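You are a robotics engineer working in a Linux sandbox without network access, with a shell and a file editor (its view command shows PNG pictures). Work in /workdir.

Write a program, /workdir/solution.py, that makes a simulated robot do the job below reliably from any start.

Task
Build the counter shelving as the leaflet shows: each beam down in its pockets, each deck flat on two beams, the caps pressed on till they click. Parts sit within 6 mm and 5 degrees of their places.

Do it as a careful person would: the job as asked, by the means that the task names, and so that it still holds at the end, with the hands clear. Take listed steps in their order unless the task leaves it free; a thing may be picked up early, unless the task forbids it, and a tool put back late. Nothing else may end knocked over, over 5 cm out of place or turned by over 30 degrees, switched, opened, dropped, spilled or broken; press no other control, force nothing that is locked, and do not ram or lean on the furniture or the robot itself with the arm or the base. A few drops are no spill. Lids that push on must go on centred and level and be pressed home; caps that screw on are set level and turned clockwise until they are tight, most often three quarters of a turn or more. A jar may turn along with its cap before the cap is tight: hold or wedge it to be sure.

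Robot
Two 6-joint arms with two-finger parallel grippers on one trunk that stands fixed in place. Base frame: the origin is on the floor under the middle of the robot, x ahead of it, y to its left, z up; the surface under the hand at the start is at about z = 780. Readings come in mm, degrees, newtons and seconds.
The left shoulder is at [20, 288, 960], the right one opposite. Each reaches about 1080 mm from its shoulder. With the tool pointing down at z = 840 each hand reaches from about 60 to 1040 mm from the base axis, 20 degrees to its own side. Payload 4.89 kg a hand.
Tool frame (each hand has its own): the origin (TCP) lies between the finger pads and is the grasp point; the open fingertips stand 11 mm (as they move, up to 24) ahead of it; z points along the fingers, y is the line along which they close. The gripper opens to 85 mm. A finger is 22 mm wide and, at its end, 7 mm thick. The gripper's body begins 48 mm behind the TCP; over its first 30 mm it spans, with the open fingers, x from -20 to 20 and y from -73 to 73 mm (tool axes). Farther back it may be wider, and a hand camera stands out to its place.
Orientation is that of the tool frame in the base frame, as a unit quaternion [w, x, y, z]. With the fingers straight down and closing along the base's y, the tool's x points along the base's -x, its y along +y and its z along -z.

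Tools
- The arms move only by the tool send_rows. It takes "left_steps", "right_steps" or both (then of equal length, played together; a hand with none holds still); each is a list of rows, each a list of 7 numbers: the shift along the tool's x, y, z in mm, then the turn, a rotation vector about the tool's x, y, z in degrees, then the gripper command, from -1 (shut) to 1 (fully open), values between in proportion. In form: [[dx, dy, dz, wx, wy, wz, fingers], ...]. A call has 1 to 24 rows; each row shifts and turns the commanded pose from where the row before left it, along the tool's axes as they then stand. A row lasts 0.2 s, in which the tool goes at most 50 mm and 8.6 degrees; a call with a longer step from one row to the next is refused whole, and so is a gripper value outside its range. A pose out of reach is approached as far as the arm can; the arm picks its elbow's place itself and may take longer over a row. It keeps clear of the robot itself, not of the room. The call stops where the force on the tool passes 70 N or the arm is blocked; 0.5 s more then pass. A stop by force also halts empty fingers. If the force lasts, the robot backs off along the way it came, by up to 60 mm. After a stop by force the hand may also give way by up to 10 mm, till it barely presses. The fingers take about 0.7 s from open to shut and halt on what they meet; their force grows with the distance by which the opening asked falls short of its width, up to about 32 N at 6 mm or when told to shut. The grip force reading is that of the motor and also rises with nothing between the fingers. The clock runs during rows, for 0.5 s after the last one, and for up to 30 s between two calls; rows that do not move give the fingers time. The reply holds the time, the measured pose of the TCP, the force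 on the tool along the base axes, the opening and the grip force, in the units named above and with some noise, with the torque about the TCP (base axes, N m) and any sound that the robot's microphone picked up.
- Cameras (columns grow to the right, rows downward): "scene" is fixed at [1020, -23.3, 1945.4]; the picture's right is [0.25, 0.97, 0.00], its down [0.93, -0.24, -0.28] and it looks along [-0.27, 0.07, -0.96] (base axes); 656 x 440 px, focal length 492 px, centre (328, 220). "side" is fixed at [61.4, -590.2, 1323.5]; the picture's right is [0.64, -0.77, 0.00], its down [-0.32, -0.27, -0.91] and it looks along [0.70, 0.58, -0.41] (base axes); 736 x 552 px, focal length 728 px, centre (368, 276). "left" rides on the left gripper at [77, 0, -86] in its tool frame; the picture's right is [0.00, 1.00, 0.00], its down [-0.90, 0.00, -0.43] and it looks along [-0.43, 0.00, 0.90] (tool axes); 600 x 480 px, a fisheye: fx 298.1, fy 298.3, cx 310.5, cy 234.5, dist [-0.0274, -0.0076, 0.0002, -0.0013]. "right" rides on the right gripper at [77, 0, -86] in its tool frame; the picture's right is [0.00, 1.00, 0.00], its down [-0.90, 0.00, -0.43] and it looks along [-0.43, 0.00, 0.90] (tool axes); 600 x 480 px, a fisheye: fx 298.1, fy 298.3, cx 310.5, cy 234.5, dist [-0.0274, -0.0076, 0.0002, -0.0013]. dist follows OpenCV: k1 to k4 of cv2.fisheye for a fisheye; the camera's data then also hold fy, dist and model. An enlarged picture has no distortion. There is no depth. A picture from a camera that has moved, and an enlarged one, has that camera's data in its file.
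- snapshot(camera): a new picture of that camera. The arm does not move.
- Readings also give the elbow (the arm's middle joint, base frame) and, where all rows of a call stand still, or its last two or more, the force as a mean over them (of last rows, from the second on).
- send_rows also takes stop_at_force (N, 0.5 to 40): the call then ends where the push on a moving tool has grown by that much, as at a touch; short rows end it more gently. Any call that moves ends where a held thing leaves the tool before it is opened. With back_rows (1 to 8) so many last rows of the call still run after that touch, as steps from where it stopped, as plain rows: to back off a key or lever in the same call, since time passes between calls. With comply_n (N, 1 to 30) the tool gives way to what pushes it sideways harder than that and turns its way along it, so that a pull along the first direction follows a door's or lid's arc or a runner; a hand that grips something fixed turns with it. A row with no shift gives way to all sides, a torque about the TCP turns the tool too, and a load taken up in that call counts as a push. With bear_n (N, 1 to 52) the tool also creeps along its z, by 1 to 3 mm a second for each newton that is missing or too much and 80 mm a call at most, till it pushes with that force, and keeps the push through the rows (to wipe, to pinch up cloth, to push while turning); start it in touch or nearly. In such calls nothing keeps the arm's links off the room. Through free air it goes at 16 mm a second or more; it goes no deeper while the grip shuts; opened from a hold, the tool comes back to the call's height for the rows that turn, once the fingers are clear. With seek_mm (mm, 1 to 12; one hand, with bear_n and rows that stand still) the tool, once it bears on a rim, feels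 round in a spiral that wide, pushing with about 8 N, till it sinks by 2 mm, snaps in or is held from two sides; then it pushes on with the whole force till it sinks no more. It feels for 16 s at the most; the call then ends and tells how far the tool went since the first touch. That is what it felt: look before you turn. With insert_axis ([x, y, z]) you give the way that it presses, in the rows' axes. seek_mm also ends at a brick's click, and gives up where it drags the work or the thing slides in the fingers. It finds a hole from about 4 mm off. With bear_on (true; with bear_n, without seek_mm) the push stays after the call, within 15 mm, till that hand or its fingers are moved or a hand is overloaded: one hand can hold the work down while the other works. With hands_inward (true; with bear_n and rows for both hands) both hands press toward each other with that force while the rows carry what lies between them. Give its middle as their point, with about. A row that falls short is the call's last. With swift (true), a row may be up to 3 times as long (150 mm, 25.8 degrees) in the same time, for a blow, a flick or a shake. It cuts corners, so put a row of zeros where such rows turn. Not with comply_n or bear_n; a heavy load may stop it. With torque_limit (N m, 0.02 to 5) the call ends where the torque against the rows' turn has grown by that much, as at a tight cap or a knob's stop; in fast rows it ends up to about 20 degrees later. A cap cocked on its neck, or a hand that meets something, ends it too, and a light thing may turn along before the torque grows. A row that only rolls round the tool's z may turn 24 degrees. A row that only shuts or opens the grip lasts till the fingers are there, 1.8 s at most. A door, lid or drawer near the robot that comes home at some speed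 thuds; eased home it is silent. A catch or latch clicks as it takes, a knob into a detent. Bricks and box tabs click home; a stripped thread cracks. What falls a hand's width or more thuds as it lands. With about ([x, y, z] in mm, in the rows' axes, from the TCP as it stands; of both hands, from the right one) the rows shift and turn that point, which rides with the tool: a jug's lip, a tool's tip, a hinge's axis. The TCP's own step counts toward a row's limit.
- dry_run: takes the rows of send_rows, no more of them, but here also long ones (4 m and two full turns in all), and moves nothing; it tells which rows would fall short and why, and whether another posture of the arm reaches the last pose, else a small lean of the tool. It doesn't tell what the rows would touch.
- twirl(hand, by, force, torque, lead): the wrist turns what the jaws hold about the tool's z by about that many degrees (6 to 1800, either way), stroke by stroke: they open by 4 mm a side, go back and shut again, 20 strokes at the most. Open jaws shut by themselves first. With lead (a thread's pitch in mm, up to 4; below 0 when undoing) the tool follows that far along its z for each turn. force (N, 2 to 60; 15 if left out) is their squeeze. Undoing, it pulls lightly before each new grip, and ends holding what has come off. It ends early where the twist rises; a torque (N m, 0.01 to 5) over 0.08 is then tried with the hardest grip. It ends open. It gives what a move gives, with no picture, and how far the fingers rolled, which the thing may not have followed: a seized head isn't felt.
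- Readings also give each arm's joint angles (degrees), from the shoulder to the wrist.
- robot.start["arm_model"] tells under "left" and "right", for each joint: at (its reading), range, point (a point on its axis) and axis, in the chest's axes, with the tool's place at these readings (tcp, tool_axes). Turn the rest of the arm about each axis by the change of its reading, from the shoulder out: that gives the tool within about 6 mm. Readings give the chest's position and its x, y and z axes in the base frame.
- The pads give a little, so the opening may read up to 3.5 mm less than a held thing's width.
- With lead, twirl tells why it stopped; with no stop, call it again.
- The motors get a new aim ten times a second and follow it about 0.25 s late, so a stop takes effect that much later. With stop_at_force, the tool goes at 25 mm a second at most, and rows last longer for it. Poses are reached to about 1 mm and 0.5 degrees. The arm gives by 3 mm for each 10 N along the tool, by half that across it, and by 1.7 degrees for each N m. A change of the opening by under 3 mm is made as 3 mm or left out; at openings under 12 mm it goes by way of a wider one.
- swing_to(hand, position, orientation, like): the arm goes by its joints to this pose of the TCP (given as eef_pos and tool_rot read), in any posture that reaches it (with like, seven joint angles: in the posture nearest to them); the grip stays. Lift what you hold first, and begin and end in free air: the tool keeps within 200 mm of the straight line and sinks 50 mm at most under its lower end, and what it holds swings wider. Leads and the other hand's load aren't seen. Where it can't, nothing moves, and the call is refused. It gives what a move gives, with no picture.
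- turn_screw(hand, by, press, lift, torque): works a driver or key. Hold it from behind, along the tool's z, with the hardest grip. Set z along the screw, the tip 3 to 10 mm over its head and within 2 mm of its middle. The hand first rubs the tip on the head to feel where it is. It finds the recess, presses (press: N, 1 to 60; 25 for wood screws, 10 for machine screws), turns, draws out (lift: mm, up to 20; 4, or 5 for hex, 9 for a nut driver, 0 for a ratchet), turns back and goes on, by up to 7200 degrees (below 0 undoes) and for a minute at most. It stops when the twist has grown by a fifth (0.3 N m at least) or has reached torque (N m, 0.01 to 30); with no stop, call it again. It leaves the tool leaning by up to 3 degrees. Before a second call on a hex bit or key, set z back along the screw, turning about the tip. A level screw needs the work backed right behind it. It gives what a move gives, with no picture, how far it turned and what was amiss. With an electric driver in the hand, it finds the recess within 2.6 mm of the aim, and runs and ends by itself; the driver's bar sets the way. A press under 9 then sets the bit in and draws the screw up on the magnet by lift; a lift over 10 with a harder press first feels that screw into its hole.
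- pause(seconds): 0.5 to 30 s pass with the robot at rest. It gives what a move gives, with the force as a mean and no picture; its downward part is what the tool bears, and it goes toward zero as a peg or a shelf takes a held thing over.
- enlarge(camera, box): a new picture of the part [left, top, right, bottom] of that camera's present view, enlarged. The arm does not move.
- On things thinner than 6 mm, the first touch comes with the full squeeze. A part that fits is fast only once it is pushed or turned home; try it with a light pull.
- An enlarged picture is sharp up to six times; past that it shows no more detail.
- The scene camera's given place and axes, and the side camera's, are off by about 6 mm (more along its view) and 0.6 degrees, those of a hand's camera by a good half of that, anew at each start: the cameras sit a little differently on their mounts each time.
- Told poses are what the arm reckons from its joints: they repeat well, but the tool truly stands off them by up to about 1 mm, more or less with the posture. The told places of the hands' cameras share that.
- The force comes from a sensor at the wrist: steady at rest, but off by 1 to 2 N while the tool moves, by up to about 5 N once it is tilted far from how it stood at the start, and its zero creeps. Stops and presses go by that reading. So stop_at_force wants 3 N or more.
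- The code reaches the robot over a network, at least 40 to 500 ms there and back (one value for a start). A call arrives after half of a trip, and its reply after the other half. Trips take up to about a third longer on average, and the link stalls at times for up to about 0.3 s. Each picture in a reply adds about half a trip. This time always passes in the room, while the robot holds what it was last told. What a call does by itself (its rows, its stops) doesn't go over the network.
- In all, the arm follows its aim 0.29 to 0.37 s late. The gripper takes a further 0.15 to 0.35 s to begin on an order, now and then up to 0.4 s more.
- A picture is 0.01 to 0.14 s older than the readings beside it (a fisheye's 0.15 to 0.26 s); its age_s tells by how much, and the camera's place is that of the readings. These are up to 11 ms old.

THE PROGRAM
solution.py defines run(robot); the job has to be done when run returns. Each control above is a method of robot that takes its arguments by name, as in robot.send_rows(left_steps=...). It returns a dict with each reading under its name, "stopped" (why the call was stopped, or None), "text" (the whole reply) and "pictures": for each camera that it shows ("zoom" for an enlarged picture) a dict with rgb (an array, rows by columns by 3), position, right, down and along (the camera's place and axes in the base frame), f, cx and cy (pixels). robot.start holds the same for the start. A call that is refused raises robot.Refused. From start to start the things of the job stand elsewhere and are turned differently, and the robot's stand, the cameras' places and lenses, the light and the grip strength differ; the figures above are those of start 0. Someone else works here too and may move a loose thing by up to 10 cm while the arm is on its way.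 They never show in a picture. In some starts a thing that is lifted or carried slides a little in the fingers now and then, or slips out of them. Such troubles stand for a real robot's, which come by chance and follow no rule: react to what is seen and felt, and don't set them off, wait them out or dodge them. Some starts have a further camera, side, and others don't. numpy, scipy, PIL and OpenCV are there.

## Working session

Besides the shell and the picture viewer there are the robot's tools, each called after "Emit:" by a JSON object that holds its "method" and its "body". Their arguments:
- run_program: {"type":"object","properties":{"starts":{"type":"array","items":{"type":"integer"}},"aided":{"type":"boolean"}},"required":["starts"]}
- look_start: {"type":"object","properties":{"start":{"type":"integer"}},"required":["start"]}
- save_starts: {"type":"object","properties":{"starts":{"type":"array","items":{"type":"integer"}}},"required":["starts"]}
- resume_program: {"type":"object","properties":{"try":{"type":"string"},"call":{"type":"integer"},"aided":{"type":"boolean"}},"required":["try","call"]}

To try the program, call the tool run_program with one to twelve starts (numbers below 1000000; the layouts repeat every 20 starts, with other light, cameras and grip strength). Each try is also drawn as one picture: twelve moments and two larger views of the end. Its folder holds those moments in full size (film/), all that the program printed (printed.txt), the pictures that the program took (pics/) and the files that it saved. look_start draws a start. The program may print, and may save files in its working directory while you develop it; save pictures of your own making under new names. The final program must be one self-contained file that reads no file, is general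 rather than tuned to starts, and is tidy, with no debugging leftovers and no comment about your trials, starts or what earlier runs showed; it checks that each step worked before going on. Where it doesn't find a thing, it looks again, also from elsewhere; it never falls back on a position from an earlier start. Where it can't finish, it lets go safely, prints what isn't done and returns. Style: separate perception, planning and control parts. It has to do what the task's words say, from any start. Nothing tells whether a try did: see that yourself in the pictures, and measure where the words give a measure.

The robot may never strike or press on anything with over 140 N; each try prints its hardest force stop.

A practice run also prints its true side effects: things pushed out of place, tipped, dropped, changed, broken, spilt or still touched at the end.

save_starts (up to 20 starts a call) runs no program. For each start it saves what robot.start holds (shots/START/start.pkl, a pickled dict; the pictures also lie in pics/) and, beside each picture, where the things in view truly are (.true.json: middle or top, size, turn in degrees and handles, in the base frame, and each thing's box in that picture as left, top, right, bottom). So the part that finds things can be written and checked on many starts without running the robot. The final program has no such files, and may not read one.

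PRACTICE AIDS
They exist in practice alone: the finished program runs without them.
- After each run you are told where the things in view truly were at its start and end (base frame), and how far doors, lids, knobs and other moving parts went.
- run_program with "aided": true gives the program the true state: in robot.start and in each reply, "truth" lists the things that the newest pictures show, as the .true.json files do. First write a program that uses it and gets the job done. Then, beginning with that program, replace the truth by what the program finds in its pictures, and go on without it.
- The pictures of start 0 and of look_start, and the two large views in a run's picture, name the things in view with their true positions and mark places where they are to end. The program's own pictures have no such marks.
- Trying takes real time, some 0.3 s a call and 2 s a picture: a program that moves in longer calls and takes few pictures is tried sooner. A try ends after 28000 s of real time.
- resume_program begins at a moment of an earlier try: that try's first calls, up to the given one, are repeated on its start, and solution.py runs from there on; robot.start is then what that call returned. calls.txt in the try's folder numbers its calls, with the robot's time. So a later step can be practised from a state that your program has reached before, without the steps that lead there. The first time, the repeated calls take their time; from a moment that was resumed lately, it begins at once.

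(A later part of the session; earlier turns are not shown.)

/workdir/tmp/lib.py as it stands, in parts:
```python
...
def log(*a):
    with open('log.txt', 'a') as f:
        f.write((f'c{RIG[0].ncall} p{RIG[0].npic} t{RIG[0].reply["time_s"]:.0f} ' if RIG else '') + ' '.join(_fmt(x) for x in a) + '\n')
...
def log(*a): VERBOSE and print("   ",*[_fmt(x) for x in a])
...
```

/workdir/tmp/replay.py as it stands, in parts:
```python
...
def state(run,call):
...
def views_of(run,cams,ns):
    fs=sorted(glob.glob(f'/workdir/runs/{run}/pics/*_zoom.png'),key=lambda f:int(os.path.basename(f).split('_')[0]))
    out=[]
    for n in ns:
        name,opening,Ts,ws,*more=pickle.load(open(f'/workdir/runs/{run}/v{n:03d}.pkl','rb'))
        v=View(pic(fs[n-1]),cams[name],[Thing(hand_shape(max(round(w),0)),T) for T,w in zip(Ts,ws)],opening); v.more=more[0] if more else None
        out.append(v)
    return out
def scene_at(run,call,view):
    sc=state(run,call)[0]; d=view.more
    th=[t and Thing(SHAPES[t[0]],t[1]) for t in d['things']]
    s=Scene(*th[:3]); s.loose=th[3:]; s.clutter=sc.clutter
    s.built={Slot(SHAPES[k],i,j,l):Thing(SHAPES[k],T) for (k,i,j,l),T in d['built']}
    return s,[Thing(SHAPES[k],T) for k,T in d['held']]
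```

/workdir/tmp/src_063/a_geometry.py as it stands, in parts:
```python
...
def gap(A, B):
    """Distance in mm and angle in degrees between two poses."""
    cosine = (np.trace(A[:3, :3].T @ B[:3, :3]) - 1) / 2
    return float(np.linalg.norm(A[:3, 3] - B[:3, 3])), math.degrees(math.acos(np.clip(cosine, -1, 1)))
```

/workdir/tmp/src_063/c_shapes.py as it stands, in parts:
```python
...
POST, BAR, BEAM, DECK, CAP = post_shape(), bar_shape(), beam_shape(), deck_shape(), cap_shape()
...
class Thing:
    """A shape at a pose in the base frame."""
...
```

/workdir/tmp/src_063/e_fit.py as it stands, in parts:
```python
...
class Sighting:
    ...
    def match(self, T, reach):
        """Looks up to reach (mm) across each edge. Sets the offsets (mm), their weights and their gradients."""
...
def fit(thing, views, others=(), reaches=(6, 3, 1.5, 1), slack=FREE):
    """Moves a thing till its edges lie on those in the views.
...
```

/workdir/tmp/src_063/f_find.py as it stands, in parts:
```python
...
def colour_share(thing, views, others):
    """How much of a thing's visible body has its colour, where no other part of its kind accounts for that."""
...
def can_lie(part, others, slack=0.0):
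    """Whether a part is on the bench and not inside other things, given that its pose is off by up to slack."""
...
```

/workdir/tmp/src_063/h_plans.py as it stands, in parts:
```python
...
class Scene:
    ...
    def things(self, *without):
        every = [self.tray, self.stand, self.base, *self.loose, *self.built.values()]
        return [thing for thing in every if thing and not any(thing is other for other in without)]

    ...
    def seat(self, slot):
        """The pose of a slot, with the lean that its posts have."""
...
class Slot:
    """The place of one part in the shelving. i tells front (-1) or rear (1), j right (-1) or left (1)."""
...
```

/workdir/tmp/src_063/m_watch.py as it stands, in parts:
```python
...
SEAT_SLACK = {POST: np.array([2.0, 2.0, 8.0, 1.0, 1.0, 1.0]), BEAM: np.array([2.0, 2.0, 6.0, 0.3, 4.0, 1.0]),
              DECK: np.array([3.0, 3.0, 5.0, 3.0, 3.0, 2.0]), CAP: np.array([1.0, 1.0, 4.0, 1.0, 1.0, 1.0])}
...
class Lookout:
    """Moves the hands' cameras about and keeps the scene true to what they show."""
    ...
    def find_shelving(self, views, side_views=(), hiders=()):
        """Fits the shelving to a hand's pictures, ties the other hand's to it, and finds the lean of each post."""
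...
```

```bash
cd /workdir; sed -n 150,411p src/f_find.py
```

```text
    guesses = [*itertools.islice(evidence.scan(panel, beside, turns(-30, 30, 3), [TABLE_Z + 4], 0.1), 1),
               *itertools.islice(evidence.scan(np.vstack([plate, panel[:21]]), beside_plate, turns(-30, 30, 3, rot(Y, 87)),
                                               [TABLE_Z + 195], 0.1), 1)]
    guesses = [Thing(STAND, shifted(T, back * X)) for T in guesses for back in (-30, -15, 0, 15)]
    stand = best_fit(guesses, views, reaches=(20, 15, 8, 4, 2)) if guesses else None
    return stand if stand and stand.score > 0.35 else None


def find_tray(views, hiders):
    top = TABLE_Z + MAT_THICKNESS
    evidence = Evidence(views, "mat", BENCH[0] + 8 * Z, BENCH[1] + 8 * Z, (5, 5, 5), hiders)
    inside = np.vstack([sheet((-50, 265), (y, y), 35) for y in (-428, -230, 230, 428)] + [sheet((x, x), (-420, 420), 60) for x in (-52, 76)])
    outside = np.vstack([sheet((-50, 265), (y, y), 35) for y in (-453, 453)] + [sheet((-75, -75), (-420, 420), 60)]
                        + [sheet((290, 290), (y, y + 180), 45) for y in (-420, 240)])
    return first_fitting(evidence.scan(inside, outside, turns(-20, 20, 1), [top], 0.2), TRAY, views, hiders, (8, 5, 3, 1.5), LEVEL, 0.25)


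def find_base(views, others, near):
    """The base plate with all that stands on it, looked for outward from where it is thought to be."""
    shifts = sorted(sheet((-100, 100), (-100, 100), 12.5), key=np.linalg.norm)
    poses = (near.T @ pose(shift, rot(Z, angle)) for shift in shifts for angle in (0, -6, 6))
    return first_fitting(poses, near.shape, views, others, (8, 5, 3, 1.5, 1), LEVEL, 0.42, None)


def rod(axis, half_length, step):
    return np.linspace(-half_length, half_length, 1 + round(2 * half_length / step))[:, None] * axis


LYING_POST = np.column_stack([Y, Z, X])


def part_places(shape, views, hiders, low, high):
    """Yields rough poses of such parts between two corners, likeliest first."""
    heights = np.arange(low[2] + 7, high[2] + 1, 7.0)
    evidence = Evidence(views, shape.kind, (*low[:2], low[2] + 7), (*high[:2], high[2] + 14), (4, 4, 7), hiders)
    evidence.keep_thin(24 if shape is DECK else 56)
    if shape is POST:
        tall = Evidence(views, shape.kind, (*low[:2], low[2] + 40), (*high[:2], low[2] + 240), (4, 4, 25), hiders)
        tall.keep_thin(56)
        yield from (shifted(T, -11 * Z) for T in tall.scan(rod(Z, 87.5, 25), NOTHING, [np.eye(3)], [low[2] + 140], 0.35))
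        slants = [R for slope in (0, -6, 6, -13, 13) for R in turns(0, 177, 3, rot(Y, slope) @ LYING_POST)]
        yield from evidence.scan(rod(Z, 120, 10), NOTHING, slants, heights[:-1], 0.07)
    elif shape is BEAM:
        slants = [R for slope in (0, -7, 7) for R in turns(0, 177, 3, rot(Y, slope))]
        yield from evidence.scan(rod(X, 92, 9), NOTHING, slants, heights[:-1], 0.15)
    elif shape is DECK:
        yield from (shifted(T, -28 * Z) for T in evidence.scan(rod(Y, 32, 6), NOTHING, turns(0, 176, 4), heights[2:], 0.15))
    else:
        yield from evidence.scan(grid_of((-6, -6, -4), (6, 6, 4), (6, 6, 8)).reshape(-1, 3), NOTHING, [np.eye(3)], heights[:-1], 0.25)


def fit_part(shape, T, views, others):
    """Fits a part from a rough pose, trying each way up that it may lie."""
    if shape is POST:
        bars = [fit(Thing(BAR, T @ pose(rotation=rot(Z, roll))), views, others, (10, 6, 3, 1.5)) for roll in (0, 45, 90, 135)]
        bars.sort(key=lambda bar: -bar.score)
        rolls = [bars[0].T, bars[1].T, bars[0].T @ pose(rotation=rot(Z, 90))]
        tries = [slid(Thing(POST, T @ pose(rotation=rot(Y, flip))), views, others, Z, np.arange(-54, 55, 2.0))
                 for T in rolls for flip in (0, 180)]
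        guesses = [thing for _, thing in sorted(tries, key=lambda pair: -pair[0])[:3]]
        return best_fit(guesses, views, others, (4, 3, 1.5, 1))
    if shape is BEAM:
        beam = best_fit([Thing(BEAM, T @ pose(rotation=rot(X, roll))) for roll in (0, 45, 90, 135)], views, others, (7, 4, 2))
        tries = [slid(Thing(BEAM, beam.T @ pose(rotation=rot(X, flip))), views, others, X, np.arange(-40, 41, 2.0)) for flip in (0, 180)]
        return way_up(best_fit([thing for _, thing in tries], views, others, (3, 1.5, 1)), views, others)
    if shape is DECK:
        return best_fit([Thing(DECK, shifted(T, up * Z)) for up in (-6, 0, 6)], views, others, (7, 4, 2, 1))
    lyings = [R for lying in (np.eye(3), rot(X, 90), rot(Y, 90)) for R in turns(0, 150, 30, lying)]
    cap = best_fit([Thing(CAP, pose(T[:3, 3], R)) for R in lyings], views, others, (7, 4, 2, 1))
    return way_up(cap, views, others)


def cap_marks(cap, view):
    """How clearly a view shows the seam under a cap's roof, and its dark opening, where this pose has them."""
    def light(along, middle):
        return math.log(sample(view.blurred(0.7), view.project(apply(cap.T, rod(along, 7, 1.75) + middle))[0]).mean())

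    sight = unit(apply(inv(cap.T), view.eye))
    opening = min(light(X, (0, y, -9)) for y in (-8.5, 8.5)) - min(light(X, (0, y, -9)) for y in (-4, 0, 4))
    marks = (sight[2] < -0.35) * -sight[2] * np.clip(0.3 * (opening - 0.2), -0.04, 0.06)
    for out, along, half in ((X, Y, 13), (Y, X, 10)):
        middles = math.copysign(half, sight @ out) * out + (CAP_HEIGHT / 2 - CAP_ROOF) * Z + rod(Z, 1.5, 0.375)
        seam = max(min(light(along, middle - 1.7 * Z), light(along, middle + 1.7 * Z)) - light(along, middle) for middle in middles)
        marks += (abs(sight @ out) > 0.3) * abs(sight @ out) * np.clip(seam - 0.025, -0.025, 0.06)
    return marks


def notch_marks(beam, view, others):
    """How much more of the beam's colour a view shows along its tabs' lower edges than in the notches above them."""
    total, flipped = 0.0, Thing(BEAM, beam.T @ pose(rotation=rot(X, 180)))
    for end in (-92, 92):
        notch, edge = (apply(T, rod(X, 4, 2) + (end, 0, 9.7)) for T in (beam.T, flipped.T))
        points = np.vstack([notch, edge])
        uv = view.project(points)[0]
        open_behind = all(np.isinf(Solids([thing]).entry(view.eye, spot - view.eye)).all() for thing, spot in ((beam, notch), (flipped, edge)))
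        if open_behind and view.contains(uv).all() and not Solids([*others, *view.blockers]).hide(view.eye, points).any():
            in_notch, on_edge = sample(colour_map(view, "beam"), uv).reshape(2, -1).mean(1)
            total += on_edge - in_notch
    return total


def way_up(part, views, others):
    """Tells a part's top from its other sides, where its outline alone doesn't."""
    if part.shape is BEAM:
        tries = [fit(Thing(BEAM, part.T @ pose(rotation=rot(X, roll))), views, others, (2, 1.5, 1)) for roll in (0, 180)]
        return max(tries, key=lambda beam: beam.score + 0.2 * (beam.T[2, 2] > 0.9) + 0.05 * sum(notch_marks(beam, view, others) for view in views))
    return cap_way_up(part, views, others) if part.shape is CAP else part


def cap_way_up(cap, views, others):
    """Tells which of a cap's six faces is its top, and which way its long side lies."""
    clear = [view for view in views if view.contains(view.project(cap.corners())[0]).all()
             and not Solids([*others, *view.blockers]).hide(view.eye, cap.at[None] + 6 * Z).any()]
    tops = [rot(X, roll) for roll in (0, 90, 180, 270)] + [rot(Y, pitch) for pitch in (90, 270)]
    tries = [fit(Thing(CAP, cap.T @ pose(rotation=top @ rot(Z, turn))), views, others, (5, 3, 1.5, 1)) for top in tops for turn in (0, 90)]
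    return max(tries, key=lambda tried: tried.score + 0.04 * (tried.T[2, 2] > 0.8)
               + 8 * sum(cap_marks(tried, view) for view in clear) / max(len(clear), 2))


def colour_share(thing, views, others):
    """How much of a thing's visible body has its colour, where no other part of its kind accounts for that."""
    body = thing.shape.spheres[thing.shape.coloured, :3]
    points, shares = apply(thing.T, body[::1 + len(body) // 40]), []
    alike = Solids([other for other in others if other.shape is thing.shape])
    for view in views:
        uv = view.project(points)[0]
        shown = view.contains(uv)
        if shown.any():
            shown &= ~Solids([*others, *view.blockers]).hide(view.eye, points) & np.isinf(alike.entry(view.eye, points - view.eye, -3))
            colour = sample(colour_map(view, thing.shape.kind), uv)[shown]
            shares.extend(np.clip(2 * colour, 0.5, 1) if grazes(view, thing) else colour)
    return float(np.sum(shares) / (len(shares) + 2))


def can_lie(part, others, slack=0.0):
    """Whether a part is on the bench and not inside other things, given that its pose is off by up to slack."""
    if part.at[0] > FARTHEST or part.corners()[:, 2].min() < TABLE_Z - 9 - slack:
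        return False
    if any(other.shape is TRAY and apply(inv(other.T), part.at)[0] < BENCH_EDGE - 8 - slack for other in others):
        return False
    spheres = part.spheres()
    return np.mean(Solids(others).gaps(spheres) < -0.5 * spheres[:, 3] - 1 - slack) <= 0.3


def merit(part, views, others):
    """Rates a fitted part by its edges and colour; zero where it can't lie."""
    if part.support < 20 or not can_lie(part, others):
        return 0.0
    return part.score * min(1.0, colour_share(part, views, others) + 0.25)


def dark_ends(view, known):
    """Yields the places on the table, clearest first, where a view from low down shows a patch like a post's end."""
    spots = view.on_level(grid_of((0, 0), view.size - 1, (4, 4)).reshape(-1, 2), TABLE_Z)
    spots = spots[np.abs(np.linalg.norm(spots - view.eye, axis=1) - 300) < 220]
    ahead = (spots - view.eye) * (1, 1, 0)
    ahead /= np.linalg.norm(ahead, axis=1, keepdims=True)
    lightness = np.log(view.blurred(1.5).mean(2))

    def light(sides, aheads, ups):
        return np.mean([sample(lightness, view.project(spots + a * np.cross(Z, ahead) + b * ahead + c * Z)[0])
                        for a, b, c in itertools.product(sides, aheads, ups)], 0)

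    around = [light((-7, 0, 7), (-5, -10), [0]), light((-7, 0, 7), [0], (15.5, 17)), np.maximum(*(light([a], [0], (3, 7, 11)) for a in (-13, 13)))]
    scores = np.min(around, 0) - light((-7, 0, 7), [0], (2, 7, 12)) if len(spots) else np.zeros(0)
    spots = spots[np.argsort(-scores)][:np.count_nonzero(scores > 0.1)]
    spots = spots[~Solids([*known, *view.blockers]).hide(view.eye, spots + 7 * Z)]
    while len(spots):
        yield spots[0]
        spots = spots[np.linalg.norm(spots - spots[0], axis=1) > 30]


def low_posts(views, known):
    """The best fits of a post that lies flat on the table and shows one end to a view from low down."""
    views, guesses, flat = [view for view in views if view.eye[2] < TABLE_Z + 130], [], np.array([30.0, 0.7, 30.0, 0.3, 20.0, 0.7])
    for view in views:
        for end in itertools.islice(dark_ends(view, known), 3):
            bearing = math.degrees(math.atan2(*(end - view.eye)[1::-1]))
            guesses += [Thing(POST, pose(end + 7 * Z, R) @ pose(POST_LENGTH / 2 * Z, rot(Y, flip)))
                        for R in turns(bearing - 63, bearing + 63, 7, LYING_POST) for flip in (0, 180)]
    tries = [fit(guess, views, known, (6, 4, 2), flat) for guess in guesses if can_lie(guess, known, 3.0)]
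    return [fit(tried, views, known, (4, 3, 1.5, 1), flat) for tried in sorted(tries, key=lambda tried: -merit(tried, views, known))[:8]]


LEAST_MERIT, SURE_MERIT = 0.36, 0.55


def find_parts(shape, views, known, wanted, low=BENCH[0], high=BENCH[1] + 63 * Z):
    """Up to wanted parts of a shape that aren't among the known things, best first."""
    hiders = [thing for thing in known if thing.shape is STAND or thing.at[2] > TABLE_Z + 80]
    places = part_places(shape, views, hiders, low, np.minimum(high, (FARTHEST + 100, 1e4, 1e4)))
    found, doubtful = [], []
    places = (T for T in itertools.islice(places, 80) if can_lie(Thing(shape, T), known + found, 6.0))
    for T in itertools.islice(places, 2 * wanted + (20 if shape is DECK else 5)):
        part = fit_part(shape, T, views, known + found)
        part.merit = merit(part, views, known + found)
        (found if part.merit > SURE_MERIT else doubtful).append(part)
        if len(found) == wanted:
            return found
    doubtful += low_posts(views, known + found) if shape is POST else []
    while doubtful and len(found) < wanted:
        part = max(doubtful, key=lambda part: merit(part, views, known + found))
        doubtful.remove(part)
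        tries = [part, fit_part(shape, part.T, views, known + found)]
        part.merit, part.T = max(((merit(tried, views, known + found), tried.T) for tried in tries), key=lambda pair: pair[0])
        if part.merit < LEAST_MERIT:
            break
        found.append(part)
    return found


class Clutter:
    """Everything else on the bench, as the space that no view shows to be empty."""

    STEP, LOW, HIGH = 8.0, np.array([480.0, -900.0, TABLE_Z + 8]), np.array([1400.0, 900.0, TABLE_Z + 360])

    def __init__(self, views, known, tray):
        cells = grid_of(self.LOW, self.HIGH, [self.STEP] * 3).astype(np.float32)
        empty, full = np.zeros((2, *cells.shape[:3]), np.int8)
        for view in views:
            uv, depth = view.project(cells)
            inside = view.contains(uv) & (depth > 40)
            column, row = uv[inside].round().astype(int).T
            pixels = grid_of((0, 0), view.size - 1, (1, 1)).transpose(1, 0, 2)
            ground = apply(inv(tray.T), view.on_level(pixels.reshape(-1, 2), TABLE_Z))[:, 0].reshape(pixels.shape[:2])
            limit = view.depths(known)
            bare = (cv2.blur(colour_map(view, "table"), (5, 5)) > 0.6) | (ground < BENCH_EDGE + 10) | (limit < 1e4)
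            limit[cv2.dilate(view.covered(view.blockers), np.ones((13, 13), np.uint8)) > 0] = 0
            seen = depth[inside] < limit[row, column]
            empty[inside] += seen & bare[row, column]
            full[inside] += seen & ~bare[row, column]
            view.layers.clear()
        local = apply(inv(tray.T), cells)
        beyond = (cells[..., 0] > FARTHEST) | (np.abs(local[..., 1]) > 700) & (local[..., 0] > BENCH_EDGE)
        taken = np.where(empty + full > 0, full > 2 * empty, beyond) & ((local[..., 0] > 280) | (np.abs(local[..., 1]) > 445))
        taken &= np.cumsum(empty > 1 + full, axis=2) < 2
        self.taken = ndimage.binary_opening(taken, np.ones((2, 2, 2))) & (local[..., 0] > BENCH_EDGE)
        self.leave_out(known)

    def leave_out(self, things):
        """Clears what these things account for: the space in the stand, and the low patches that parts and their shadows leave."""
        index = np.argwhere(self.taken[:int((FARTHEST - self.LOW[0]) / self.STEP)])
        cells = self.LOW + index * self.STEP
        for stand in (thing for thing in things if thing.shape is STAND):
            planes = spatial.ConvexHull(np.vstack([stand.corners(), stand.corners() * (1, 1, 0)])).equations
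            self.taken[tuple(index[(cells @ planes[:, :3].T + planes[:, 3]).max(1) < self.STEP].T)] = False
        parts, labels = Solids([thing for thing in things if thing.shape.kind in COLOURS]), ndimage.label(self.taken)[0]
        for label, patch in enumerate(ndimage.find_objects(labels), 1):
            cells = self.LOW + (np.argwhere(labels[patch] == label) + [axis.start for axis in patch]) * self.STEP
            low, cells = cells[:, 2].max() < TABLE_Z + 45, cells[::1 + len(cells) // 100]
            if low and np.mean(parts.gaps(np.c_[cells, np.zeros(len(cells))]) < 25) > 0.5:
                self.taken[labels == label] = False
        self.distance = (ndimage.distance_transform_edt(~self.taken) * self.STEP - self.STEP / 2).astype(np.float32)

    def gaps(self, spheres):
        index = (spheres[:, :3] - self.LOW) / self.STEP
        cell = np.clip(index.round().astype(int), 0, np.array(self.distance.shape) - 1)
        outside = np.linalg.norm(index - cell, axis=1) * self.STEP
        return np.hypot(self.distance[tuple(cell.T)], np.maximum(outside - self.STEP, 0)) - spheres[:, 3]

    def clearance(self, spheres):
        return float(self.gaps(spheres).min())
```

```bash
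cd /workdir; cat src/e_fit.py; cat tmp/replay.py; cat tmp/tidyv.py; ls runs/060_start264 | head -20; ls runs/060_start264/pics | wc -l; grep -h "SEATED.*cap" runs/060_*/log.txt | head -30
```

```text
# ---------------------------------------------------------------- perception: fitting shapes to edges

def grazes(view, thing):
    """Whether a view looks from low down at a post that lies flat."""
    return thing.shape is POST and abs(thing.T[2, 1]) > 0.9 and 0 < unit(view.eye - thing.at)[2] < 0.4


class Sighting:
    """The edge points of a thing that one view should show, matched to the edges in its picture."""

    def __init__(self, view, thing, hiders):
        self.view = view
        edges, R = (GLOSSY_POST if grazes(view, thing) else thing.shape).edges, thing.T[:3, :3]
        points = apply(thing.T, edges[:, :3])
        uv, depth = view.project(points)
        sight = (view.eye - points) @ R
        sight /= np.linalg.norm(sight, axis=1, keepdims=True)
        one, two = (sight * edges[:, 6:9]).sum(1), (sight * edges[:, 9:12]).sum(1)
        shown = np.where(edges[:, 18] > 0, one * two < 0, np.minimum(one, two) > np.where(one == two, 0.25, 0)) & view.contains(uv, 4) & (depth > 25)
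        shown &= (edges[:, 19] == 0) | (edges[:, 19] * one * view.f / depth > 3)
        shown &= np.abs((sight * edges[:, 3:6]).sum(1)) < 0.96
        shown[shown] = ~hiders.hide(view.eye, points[shown])
        self.edges = edges[shown]

    def match(self, T, reach):
        """Looks up to reach (mm) across each edge. Sets the offsets (mm), their weights and their gradients."""
        view, edges, R = self.view, self.edges, T[:3, :3]
        self.points = apply(T, edges[:, :3])
        uv, depth = view.project(self.points)
        along = view.project(self.points + edges[:, 3:6] @ R.T)[0] - uv
        outward = view.project(self.points + edges[:, 12:15] @ R.T)[0] - uv
        along /= np.maximum(np.linalg.norm(along, axis=1, keepdims=True), 1e-9)
        normal = along[:, ::-1] * (1, -1)
        normal *= np.where((normal * outward).sum(1) < 0, -1, 1)[:, None]
        self.pixel = float(np.median(depth)) / view.f
        span = max(reach / self.pixel, 2.0)
        step = max(span / 10, 0.7)
        offsets = np.arange(-math.ceil(span / step) - 2, math.ceil(span / step) + 3) * step
        places = uv[:, None] + offsets[:, None] * normal[:, None]
        image = view.blurred(0.7 if step < 1.2 else 1.5)
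        sideways = along[:, None] * min(1.2 / self.pixel, 4.0)
        profile = sum(sample(image, places + k * sideways) for k in (-1, 0, 1))
        profile = np.log(profile) if span > 5 else profile / profile.mean(1, keepdims=True)
        change = profile[:, :-2] - profile[:, 2:]
        contrast = edges[:, None, 15:18]
        response = np.where(contrast.any(2), (change * contrast).sum(2), np.abs(change).mean(2))
        peak = (response[:, 1:-1] >= response[:, :-2]) & (response[:, 1:-1] > response[:, 2:])
        strength = np.maximum(response[:, 1:-1], 0) * peak
        strength = strength ** 2 / (strength ** 2 + 0.06 ** 2) * strength ** 0.3
        best = np.argmax(strength * (1 - 0.5 * (offsets[2:-2] / offsets[-1]) ** 2), axis=1)
        rows = np.arange(len(best))
        before, top, after = (response[rows, best + k] for k in range(3))
        fraction = np.clip(0.5 * (before - after) / np.minimum(before - 2 * top + after, -1e-9), -0.5, 0.5)
        self.weight = peak[rows, best] * np.maximum(top, 0) ** 2 / (top ** 2 + 0.06 ** 2)
        self.offset = (offsets[best + 2] + fraction * step) * depth / view.f
        slope = -((uv - view.centre) * normal).sum(1, keepdims=True) / view.f
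        self.gradient = np.hstack([normal, slope]) @ view.T[:3, :3].T

    def jacobian(self, centre):
        """Change of the offsets with a shift (mm) of the thing and a turn (degrees) about the centre."""
        return np.hstack([self.gradient, np.cross(self.points - centre, self.gradient) * (math.pi / 180)])


def sightings_of(thing, views, others):
    points = apply(thing.T, thing.shape.edges[::3, :3])
    found = [Sighting(view, thing, Solids([thing, *others, *view.blockers])) for view in views
             if view.contains(view.project(points)[0]).any()]
    return [s for s in found if len(s.edges) >= 4]


def shown_edges(thing, views, others):
    return sum(len(s.edges) for s in sightings_of(thing, views, others))


FREE = np.array([30.0, 30.0, 30.0, 20.0, 20.0, 20.0])


def fit(thing, views, others=(), reaches=(6, 3, 1.5, 1), slack=FREE):
    """Moves a thing till its edges lie on those in the views.

    slack tells how far it may shift (mm) along and turn (degrees) about its own axes. The result's
    score is the share of its visible edge points that were found; its support is their number."""
    T, sightings = thing.T, []
    for stage, reach in enumerate(reaches):
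        if stage % 2 == 0:
            sightings = sightings_of(Thing(thing.shape, T), views, others)
        if not sightings:
            return Thing(thing.shape, thing.T, 0.0)
        for s in sightings:
            s.match(T, reach)
        J = np.vstack([s.jacobian(T[:3, 3]) for s in sightings])
        J = np.hstack([J[:, :3] @ T[:3, :3], J[:, 3:] @ T[:3, :3]])
        offset, weight = (np.concatenate([getattr(s, name) for s in sightings]) for name in ("offset", "weight"))
        noise = np.concatenate([np.full(len(s.offset), math.hypot(0.25, 0.6 * s.pixel)) for s in sightings])
        back = inv(T) @ thing.T
        pull, step = np.r_[back[:3, 3], turn_of(back[:3, :3])] / slack ** 2, np.zeros(6)
        for scale in np.geomspace(max(reach, 1.0), max(reach / 4, 0.4), 5):
            w = weight / (1 + ((offset - J @ step) / np.maximum(scale, noise)) ** 2) ** 2 / (3 * noise) ** 2
            step = np.linalg.solve((J.T * w) @ J + np.diag(slack ** -2.0), (J.T * w) @ offset + pull)
        T = T @ pose(step[:3], rot_vec(step[3:]))
    found = weight * np.exp(-0.5 * ((offset - J @ step) / (1.8 * noise)) ** 2)
    return Thing(thing.shape, T, float(found.sum() / (len(found) + 3)), float(found.sum()))


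def slid(thing, views, others, axis, shifts):
    """The shift along one of its axes at which most of a thing's cross edges are met, and their number."""
    counts = np.zeros(len(shifts))
    for s in sightings_of(thing, views, others):
        edges = s.edges[np.abs(s.edges[:, 3:6] @ axis) < 0.8]
        if len(edges):
            s.edges = np.tile(edges, (len(shifts), 1))
            s.edges[:, :3] += np.repeat(shifts, len(edges))[:, None] * axis
            s.match(thing.T, 2.0)
            counts += (s.weight * np.exp(-0.5 * (s.offset / 1.5) ** 2)).reshape(len(shifts), -1).sum(1) - 0.3 * len(edges)
    return counts.max(), Thing(thing.shape, thing.T @ pose(shifts[counts.argmax()] * axis))


def best_fit(guesses, views, others=(), reaches=(6, 3, 1.5, 1), slack=FREE):
    return max((fit(guess, views, others, reaches, slack) for guess in guesses), key=lambda thing: thing.score)


# ---------------------------------------------------------------- perception: camera calibration

def ray_gaps(eye_a, rays_a, eye_b, rays_b):
    """How far two rays pass each other, and their lengths to that place."""
    across, base = np.cross(rays_a, rays_b), eye_b - eye_a
    square = np.maximum((across ** 2).sum(1), 1e-9)
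    lengths = [(np.cross(base, rays) * across).sum(1) / square for rays in (rays_b, rays_a)]
    return (base * across).sum(1) / np.sqrt(square), *lengths


def feature_pairs(views):
    """Pixels that show the same spot in two views."""
    sift, matcher, features, pairs = cv2.SIFT_create(1200, contrastThreshold=0.015), cv2.BFMatcher(), [], []
    for view in views:
        clear = 1 - cv2.dilate(view.covered(view.blockers), np.ones((15, 15), np.uint8))
        points, marks = sift.detectAndCompute(cv2.cvtColor(view.rgb, cv2.COLOR_RGB2GRAY), clear)
        features.append((np.array([p.pt for p in points]) - 0.25, marks))
    for (a, (uv_a, marks_a)), (b, (uv_b, marks_b)) in itertools.combinations(zip(views, features), 2):
        if min(len(uv_a), len(uv_b)) < 10 or np.linalg.norm(a.eye - b.eye) < 60:
            continue
        good = [(m.queryIdx, m.trainIdx) for m, n in matcher.knnMatch(marks_a, marks_b, k=2) if m.distance < 0.75 * n.distance]
        if len(good) >= 8:
            at_a, at_b = uv_a[[i for i, _ in good]], uv_b[[j for _, j in good]]
            miss, *lengths = ray_gaps(a.eye, a.rays(at_a), b.eye, b.rays(at_b))
            keep = np.flatnonzero((np.abs(miss) < 20) & (np.min(lengths, 0) > 120) & (np.max(lengths, 0) < 800))
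            keep = keep[::1 + len(keep) // 60]
            if len(keep) >= 6:
                pairs.append((a, at_a[keep], b, at_b[keep]))
    return pairs


def finger_offset(views):
    """Where the TCP lies in the frame of the camera that took these views, all with the hand wide open."""
    steady = copy.copy(views[0])
    steady.rgb, steady.told = np.mean([view.rgb for view in views], 0), CAMERA_MOUNT
    steady.layers, steady.blockers = {}, []
    shape = finger_shape()
    guesses = [Thing(shape, pose(shift)) for shift in itertools.product((-5, 0, 5), (-4, 0, 4), (-6, 0, 6))]
    fingers = best_fit(guesses, [steady], reaches=(4, 3, 2, 1, 0.6), slack=np.array([8, 8, 8, 0.02, 0.02, 0.02]))
    if fingers.score < 0.5:
        raise Trouble("a hand's camera doesn't show its fingers")
    return apply(inv(steady.T), fingers.at - 7 * Z)


def calibrate(views):
    """Corrects the cameras' told places, so that the views agree with each other and with the fingers."""
    cameras = list(dict.fromkeys(view.camera for view in views))
    seen = [finger_offset([view for view in views if view.camera is camera]) for camera in cameras]
    told, pairs = apply(inv(CAMERA_MOUNT), -7 * Z), feature_pairs(views)

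    def misses(turns):
        for camera, turn, offset in zip(cameras, turns.reshape(-1, 3), seen):
            camera.correction = pose(told - rot_vec(turn) @ offset, rot_vec(turn))
        terms = [turns * 1.5]
        for a, at_a, b, at_b in pairs:
            miss, length_a, length_b = ray_gaps(a.eye, a.rays(at_a), b.eye, b.rays(at_b))
            terms.append(miss * 900 / np.clip(length_a + length_b, 500, 2000))
        return np.concatenate(terms)

    turns = np.full(3 * len(cameras), 1e-3)
    for scale in (3.0, 1.0, 0.6):
        turns = optimize.least_squares(misses, turns, loss="cauchy", f_scale=scale, max_nfev=20).x
    misses(turns)
from plan0 import *
import lib
def state(run,call):
    cs=sorted(int(f.split('_c')[-1][:-4]) for f in glob.glob(f'/workdir/runs/{run}/state_c*.pkl'))
    c=max(x for x in cs if x<=call)
    f=f'/workdir/runs/{run}/state_c{c}.pkl'
    sc=restore(None,f)
    d='/workdir/shots/'+run.split('start')[1]+'/pics/000_'; d=d if os.path.exists(d+'left.json') else f'/workdir/runs/{run}/pics/000_'
    if not os.path.exists(d+'left.json'): d=sorted(glob.glob('/workdir/runs/*_'+run.split('_')[1]+'/pics/000_left.json'))[-1][:-9]
    cams={n:Camera(pic(d+n+'.png')) for n in('right','left')}
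    for n,(c,t) in pickle.load(open(f,'rb'))['cams'].items():
        if n in cams: cams[n].correction,cams[n].table_tone=c,t
    return sc,cams
def views_of(run,cams,ns):
    fs=sorted(glob.glob(f'/workdir/runs/{run}/pics/*_zoom.png'),key=lambda f:int(os.path.basename(f).split('_')[0]))
    out=[]
    for n in ns:
        name,opening,Ts,ws,*more=pickle.load(open(f'/workdir/runs/{run}/v{n:03d}.pkl','rb'))
        v=View(pic(fs[n-1]),cams[name],[Thing(hand_shape(max(round(w),0)),T) for T,w in zip(Ts,ws)],opening); v.more=more[0] if more else None
        out.append(v)
    return out
def scene_at(run,call,view):
    sc=state(run,call)[0]; d=view.more
    th=[t and Thing(SHAPES[t[0]],t[1]) for t in d['things']]
    s=Scene(*th[:3]); s.loose=th[3:]; s.clutter=sc.clutter
    s.built={Slot(SHAPES[k],i,j,l):Thing(SHAPES[k],T) for (k,i,j,l),T in d['built']}
    return s,[Thing(SHAPES[k],T) for k,T in d['held']]
"""Replays the survey of a run of the tidy build from its pictures alone."""
from replay import *
from top import top,grid
def tviews(run,cams,ns,side=None,w=85):
    fs=sorted(glob.glob(f'/workdir/runs/{run}/pics/*_zoom.png'),key=lambda f:int(os.path.basename(f).split('_')[0])); out=[]
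    for n in ns:
        p=pic(fs[n-1]); T=camera_pose(p)@inv(CAMERA_MOUNT)
        out.append(View(p,cams[side or ('right' if (n-1)%16<8 else 'left')],[Thing(hand_shape(w),T)],85.2))
    return out
def tsurvey(run):
    f=f'/workdir/tmp/cal/s_{run}.pkl'
    cams={n:Camera(pic(f'/workdir/runs/{run}/pics/000_{n}.png')) for n in('right','left')}
    class R: pass
    rig=R(); rig.cameras=cams; rig.loads=lambda:[]
    if not os.path.exists(f):
        views=tviews(run,cams,range(1,17)); calibrate(views); learn_table_tone(views)
        stand=find_stand(views); tray=find_tray(views,[stand]); base=find_base(views,[stand],Thing(BASE,shifted(tray.T,PLATE_THICKNESS*Z)))
        lo=Lookout(rig); lo.scene=Scene(tray,stand,base); lo.detect(views); lo.scene.clutter=Clutter(views,lo.scene.things(),tray)
        dump(rig,lo.scene,f,True)
    return restore(rig,f),cams
calls.txt
film
film.png
log.txt
pics
printed.txt
solution.py
state_c111.pkl
state_c144.pkl
state_c185.pkl
state_c209.pkl
state_c239.pkl
state_c262.pkl
state_c285.pkl
state_c299.pkl
state_c325.pkl
state_c371.pkl
state_c415.pkl
state_c449.pkl
state_c48.pkl
610
c750 p260 t1601 SEATED rear left cap 0.77 53.0 [0.09 -0.04 -0.43 0.03 0.02 0.07]
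c787 p274 t1664 SEATED rear right cap 0.73 54.9 [0.29 -0.03 -0.21 0.02 -0.03 0.12]
c829 p290 t1730 SEATED front left cap 0.66 49.8 [0.36 -0.08 -0.53 0.02 -0.01 0.07]
c864 p301 t1795 SEATED front right cap 0.70 52.3 [0.06 -0.03 -0.38 0.02 -0.05 -0.03]
c754 p272 t1775 SEATED rear left cap 0.77 58.1 [0.13 -0.01 -0.45 -0.07 -0.01 -0.01]
c795 p288 t1853 SEATED rear right cap 0.78 53.6 [0.06 0.01 -0.16 -0.11 -0.02 0.12]
c831 p302 t1922 SEATED front left cap 0.76 56.7 [0.32 0.01 -0.65 0.04 0.01 0.08]
c868 p313 t2000 SEATED front right cap 0.77 50.2 [-0.13 -0.01 0.25 0.01 0.01 -0.34]
c772 p284 t1832 SEATED rear left cap 0.77 51.5 [0.07 -0.01 -0.22 -0.00 0.06 -0.04]
c813 p300 t1910 SEATED rear right cap 0.80 55.3 [0.07 0.11 -0.83 -0.01 -0.04 -0.08]
c850 p313 t1988 SEATED front left cap 0.70 52.7 [0.06 -0.08 0.10 0.03 -0.01 0.01]
c890 p328 t2066 SEATED front right cap 0.82 53.1 [-0.00 -0.04 0.03 -0.10 0.03 0.05]
c709 p262 t1453 SEATED rear left cap 0.78 53.7 [0.22 0.30 -0.19 -0.08 0.01 0.00]
c751 p278 t1521 SEATED rear right cap 0.82 53.1 [0.09 0.06 0.00 -0.06 0.05 0.06]
c815 p299 t1660 SEATED front left cap 0.60 41.6 [-0.08 0.14 -0.54 0.03 -0.04 0.03]
c852 p310 t1729 SEATED front right cap 0.79 48.3 [0.02 0.05 -0.01 -0.02 -0.07 0.05]
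c866 p295 t2440 SEATED rear left cap 0.76 52.7 [0.10 -0.09 -0.06 0.09 0.04 0.08]
c903 p308 t2523 SEATED rear right cap 0.78 58.1 [-0.16 0.10 -0.31 -0.09 0.02 -0.04]
c998 p353 t2710 SEATED front left cap 0.68 51.3 [-0.23 0.07 -1.13 0.08 0.05 -0.15]
c1040 p369 t2804 SEATED front right cap 0.74 55.4 [0.19 -0.10 -0.95 0.02 -0.00 0.05]
c665 p237 t1422 SEATED rear left cap 0.79 59.1 [0.01 -0.04 -0.62 -0.07 0.01 0.02]
c701 p248 t1487 SEATED rear right cap 0.78 58.8 [0.32 -0.23 -0.18 -0.03 0.06 -0.14]
c735 p259 t1551 SEATED front left cap 0.70 52.5 [0.18 0.01 0.22 0.04 0.01 -0.02]
c770 p270 t1619 SEATED front right cap 0.74 48.5 [-0.17 -0.10 -0.10 -0.05 -0.15 0.08]
```

```bash
cd /workdir/tmp; export OMP_NUM_THREADS=1; ./lib.sh; sed -n '/INSERT rear left cap/,/SEATED rear left cap/p' ../runs/060_start264/log.txt | cut -c1-170; grep -n "CAP\b" ../src/c_shapes.py; grep -n "COLOURS" -A8 ../src/d_camera.py ../src/f_find.py | head -50
```

```text
c722 p248 t1567 INSERT rear left cap 0.00
c724 p248 t1576 watched True [-256.0 0.24 182.3]
c726 p250 t1576 shelving 0.71 306.8 [1.07 0.31 -0.01 0.10 -0.18 -0.02]
c726 p250 t1576 shelving 0.73 632.8 [-0.26 0.02 -0.22 -0.06 0.04 0.31]
c726 p250 t1576   post 1 1 0.67 112.7 [-0.69 0.08 0.06]
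c726 p250 t1576   post 1 -1 0.70 43.7 [0.00 0.75 -0.01]
c726 p250 t1576   post -1 1 0.77 200.1 [-0.52 0.31 -0.06]
c726 p250 t1576   post -1 -1 0.78 83.6 [-0.32 0.43 -0.05]
c726 p250 t1576 load 2 True 0.63 35.9 [0.40 -0.11 0.35 -0.13 -2.32 -0.16]
c726 p250 t1576 align [0.26 0.18 -0.78] 2.50 True
c729 p252 t1578 shelving 0.70 309.3 [-0.02 -0.01 0.14 0.06 -0.04 0.03]
c729 p252 t1578 shelving 0.72 628.0 [-0.46 0.27 -0.17 -0.09 0.05 0.28]
c729 p252 t1578   post 1 1 0.65 113.5 [-0.61 0.11 0.05]
c729 p252 t1578   post 1 -1 0.70 41.7 [0.03 0.80 -0.02]
c729 p252 t1578   post -1 1 0.76 198.7 [-0.43 0.36 -0.06]
c729 p252 t1578   post -1 -1 0.78 83.8 [-0.33 0.59 -0.07]
c729 p252 t1578 load 2 True 0.66 36.7 [-0.27 -0.02 0.11 -0.11 -0.32 -0.10]
c729 p252 t1578 align [-0.02 0.15 0.42] 0.57 True
c734 p255 t1583 shelving 0.68 334.1 [0.32 -0.09 0.07 -0.01 -0.08 0.14]
c734 p255 t1583 shelving 0.73 639.0 [-0.66 0.39 -0.10 -0.07 0.10 0.15]
c734 p255 t1583   post 1 1 0.65 137.1 [-0.56 0.12 0.03]
c734 p255 t1583   post 1 -1 0.71 44.0 [-0.21 0.89 -0.03]
c734 p255 t1583   post -1 1 0.74 199.0 [-0.28 0.42 -0.11]
c734 p255 t1583   post -1 -1 0.79 84.3 [-0.30 0.69 -0.09]
c734 p255 t1583 load 3 True 0.77 68.1 [-0.03 0.38 -0.51 -0.20 2.04 -0.05]
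c734 p255 t1583 align [-0.34 0.00 0.20] 1.74 False
c738 p258 t1585 shelving 0.70 332.0 [0.23 -0.09 0.01 -0.01 -0.01 -0.01]
c738 p258 t1585 shelving 0.73 641.0 [-0.88 0.46 -0.05 -0.07 0.09 0.15]
c738 p258 t1585   post 1 1 0.65 134.4 [-0.53 0.06 0.02]
c738 p258 t1585   post 1 -1 0.70 44.2 [-0.36 1.04 -0.06]
c738 p258 t1585   post -1 1 0.74 198.4 [-0.22 0.40 -0.10]
c738 p258 t1585   post -1 -1 0.79 84.3 [-0.29 0.76 -0.10]
c738 p258 t1585 load 3 True 0.73 71.5 [-0.19 -0.37 -0.32 -0.10 0.19 -0.11]
c738 p258 t1585 align [0.04 0.21 -0.31] 0.42 False
c740 p258 t1590 descend 6 True [0.11 0.21 0.67] [0.10 -0.60 1.10] [0.06 0.04 0.00]
c741 p258 t1591   press 2.50 -0.10 [-0.40 -0.40 5.20] []
c742 p258 t1592   press 5.00 -0.40 [-0.30 -0.30 9.30] []
c743 p258 t1594   press 7.50 -0.40 [-0.20 -1.00 13.3] []
c744 p258 t1595   press 10.0 -0.40 [-0.20 -0.20 19.0] []
c745 p258 t1596    reply [heard: snap] [heard]
c745 p258 t1596   press 12.5 -1.50 [-0.70 -0.20 22.1] [snap]
c750 p260 t1601 shelving 0.68 290.9 [-0.34 0.24 0.38 -0.02 0.03 -0.14]
c750 p260 t1601 shelving 0.73 626.3 [-0.63 0.16 -0.34 -0.04 0.05 0.29]
c750 p260 t1601   post 1 1 0.66 106.3 [0.09 0.22 0.00]
c750 p260 t1601   post 1 -1 0.68 41.2 [-0.45 1.09 -0.07]
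c750 p260 t1601   post -1 1 0.74 199.2 [-0.32 0.33 -0.10]
c750 p260 t1601   post -1 -1 0.78 83.8 [-0.35 0.88 -0.13]
c750 p260 t1601 SEATED rear left cap 0.77 53.0 [0.09 -0.04 -0.43 0.03 0.02 0.07]
217:POST, BAR, BEAM, DECK, CAP = post_shape(), bar_shape(), beam_shape(), deck_shape(), cap_shape()
../src/f_find.py:14:COLOURS = {
../src/f_find.py-15-    "post": lambda light, red, blue: ramp(-light, 0.7, 1.15) * ramp(blue - red, 0.12, 0.27),
../src/f_find.py-16-    "beam": lambda light, red, blue: ramp(-red, 0.26, 0.4),
../src/f_find.py-17-    "cap": lambda light, red, blue: ramp(red, 0.32, 0.46),
../src/f_find.py-18-    "white": lambda light, red, blue: ramp(light, -0.1, 0.2) * ramp(blue, 0.04, 0.1) * ramp(red, -0.2, -0.12),
../src/f_find.py-19-    "mat": lambda light, red, blue: ramp(blue - red, 0.14, 0.22) * ramp(-light, -0.05, 0.1),
../src/f_find.py-20-    "table": lambda light, red, blue: ramp(red - blue, -0.19, -0.13) * ramp(-red, -0.13, -0.09) * ramp(light, -1.9, -1.6),
../src/f_find.py-21-}
../src/f_find.py-22-
--
../src/f_find.py:60:    fitting = COLOURS["white" if name == "deck" else name](*view.layers["tones"].transpose(2, 0, 1))
../src/f_find.py-61-    if name in ("post", "deck"):
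../src/f_find.py-62-        # A post's keyholes count as post; of all that is white, only thin strips count as a deck's handle.
../src/f_find.py-63-        size = (int((9 if name == "post" else 16) * view.f / max(view.eye[2] - TABLE_Z - 30, 100)) | 1) + 2
../src/f_find.py-64-        kernel = cv2.getStructuringElement(cv2.MORPH_ELLIPSE, (size, size))
../src/f_find.py-65-        fitting = cv2.morphologyEx(fitting, cv2.MORPH_CLOSE if name == "post" else cv2.MORPH_TOPHAT, kernel)
../src/f_find.py-66-    view.layers[name] = fitting
../src/f_find.py-67-    return view.layers[name]
../src/f_find.py-68-
--
../src/f_find.py:396:        parts, labels = Solids([thing for thing in things if thing.shape.kind in COLOURS]), ndimage.label(self.taken)[0]
../src/f_find.py-397-        for label, patch in enumerate(ndimage.find_objects(labels), 1):
../src/f_find.py-398-            cells = self.LOW + (np.argwhere(labels[patch] == label) + [axis.start for axis in patch]) * self.STEP
../src/f_find.py-399-            low, cells = cells[:, 2].max() < TABLE_Z + 45, cells[::1 + len(cells) // 100]
../src/f_find.py-400-            if low and np.mean(parts.gaps(np.c_[cells, np.zeros(len(cells))]) < 25) > 0.5:
../src/f_find.py-401-                self.taken[labels == label] = False
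../src/f_find.py-402-        self.distance = (ndimage.distance_transform_edt(~self.taken) * self.STEP - self.STEP / 2).astype(np.float32)
../src/f_find.py-403-
../src/f_find.py-404-    def gaps(self, spheres):
```

```bash
cd /workdir/tmp; export OMP_NUM_THREADS=1; sed -n '/^def cap_shape/,/^$/p' ../src/c_shapes.py; cat > u30.py <<'EOF'
from replay import *
import re,sys
for run in sys.argv[1:]:
    L=open(f'/workdir/runs/{run}/log.txt').read().split('\n')
    for k,l in enumerate(L):
        m=re.match(r'c(\d+) p(\d+) t\d+ INSERT (front|rear) (left|right) cap',l)
        if not m: continue
        slot=Slot(CAP,1 if m[3]=='rear' else -1,1 if m[4]=='left' else -1)
        w=next(x for x in L[k:] if ' watched ' in x); p0=int(w.split()[1][1:])
        a=next(x for x in L[k:] if ' shelving ' in x); p1=int(a.split()[1][1:])
        s=next((x for x in L[k:] if ' SEATED ' in x),None)
        if not s: continue
        p2=int(s.split()[1][1:])
        sc0,cams=state(run,int(m[1]))
        out=[]
        for name,ns in (('bare',range(p0+1,p1+1)),('on',[p2-1,p2])):
            vs=views_of(run,cams,ns); sc,held=scene_at(run,int(m[1]),vs[0])
            for v in vs: v.blockers+=held
            lo=Lookout(None); lo.scene=sc
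            lo.find_shelving(vs[:-1],vs[-1:])
            T=sc.seat(slot); others=sc.things()
            part=fit(Thing(CAP,T),vs,others,(5,3,1.5,1),SEAT_SLACK[CAP])
            out.append(f'{name}: score {part.score:.2f} sup {part.support:.0f} gap {gap(part.T,T)[0]:.1f} colour {colour_share(part,vs,others):.2f} lie {can_lie(part,others)}')
        print(run,slot,' | '.join(out))
EOF
python3 u30.py 060_start264 060_start267 060_start270 2>&1 | tail -20
```

```text
def cap_shape():
    """Origin in the middle, x along the long side, z toward the closed top."""
    shape = Shape("cap", [box(13, 10, (-9, 9))], 3.5)
    shape.outline(box(12.9, 9.9, (-9, 8.8)), ORANGE)
    for (out, along), side, up in itertools.product(((13 * X, 8 * Y), (10 * Y, 11 * X)), (-1, 1), (-Z, Z)):
        seam = side * out + (CAP_HEIGHT / 2 - CAP_ROOF) * Z + 0.25 * up
        shape.line(seam - along, seam + along, side * unit(out), side * unit(out), -up, LIGHT, False, 0.7)
    shape.spheres = fill(shape.solids[0], 5)
    return shape

060_start264 rear left cap bare: score 0.01 sup 1 gap 0.0 colour 0.00 lie False | on: score 0.77 sup 53 gap 0.4 colour 0.92 lie False
060_start264 rear right cap bare: score 0.02 sup 2 gap 0.6 colour 0.00 lie False | on: score 0.73 sup 55 gap 0.4 colour 0.92 lie False
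060_start264 front left cap bare: score 0.04 sup 3 gap 0.1 colour 0.00 lie False | on: score 0.66 sup 50 gap 0.6 colour 0.92 lie False
060_start264 front right cap bare: score 0.02 sup 1 gap 0.1 colour 0.00 lie False | on: score 0.70 sup 52 gap 0.4 colour 0.92 lie False
060_start267 rear left cap bare: score 0.02 sup 1 gap 0.0 colour 0.00 lie False | on: score 0.78 sup 58 gap 0.5 colour 0.92 lie False
060_start267 rear right cap bare: score 0.01 sup 1 gap 0.0 colour 0.00 lie False | on: score 0.78 sup 54 gap 0.2 colour 0.92 lie False
060_start267 front left cap bare: score 0.03 sup 2 gap 1.9 colour 0.00 lie False | on: score 0.76 sup 57 gap 0.7 colour 0.92 lie False
060_start267 front right cap bare: score 0.01 sup 0 gap 0.1 colour 0.09 lie False | on: score 0.77 sup 50 gap 0.4 colour 0.92 lie False
060_start270 rear left cap bare: score 0.00 sup 0 gap 0.1 colour 0.00 lie False | on: score 0.77 sup 52 gap 0.2 colour 0.91 lie False
060_start270 rear right cap bare: score 0.02 sup 1 gap 0.2 colour 0.00 lie False | on: score 0.79 sup 55 gap 0.8 colour 0.92 lie False
060_start270 front left cap bare: score 0.04 sup 3 gap 0.2 colour 0.00 lie False | on: score 0.70 sup 52 gap 0.2 colour 0.92 lie False
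060_start270 front right cap bare: score 0.01 sup 0 gap 0.1 colour 0.00 lie False | on: score 0.82 sup 53 gap 0.1 colour 0.92 lie False
```

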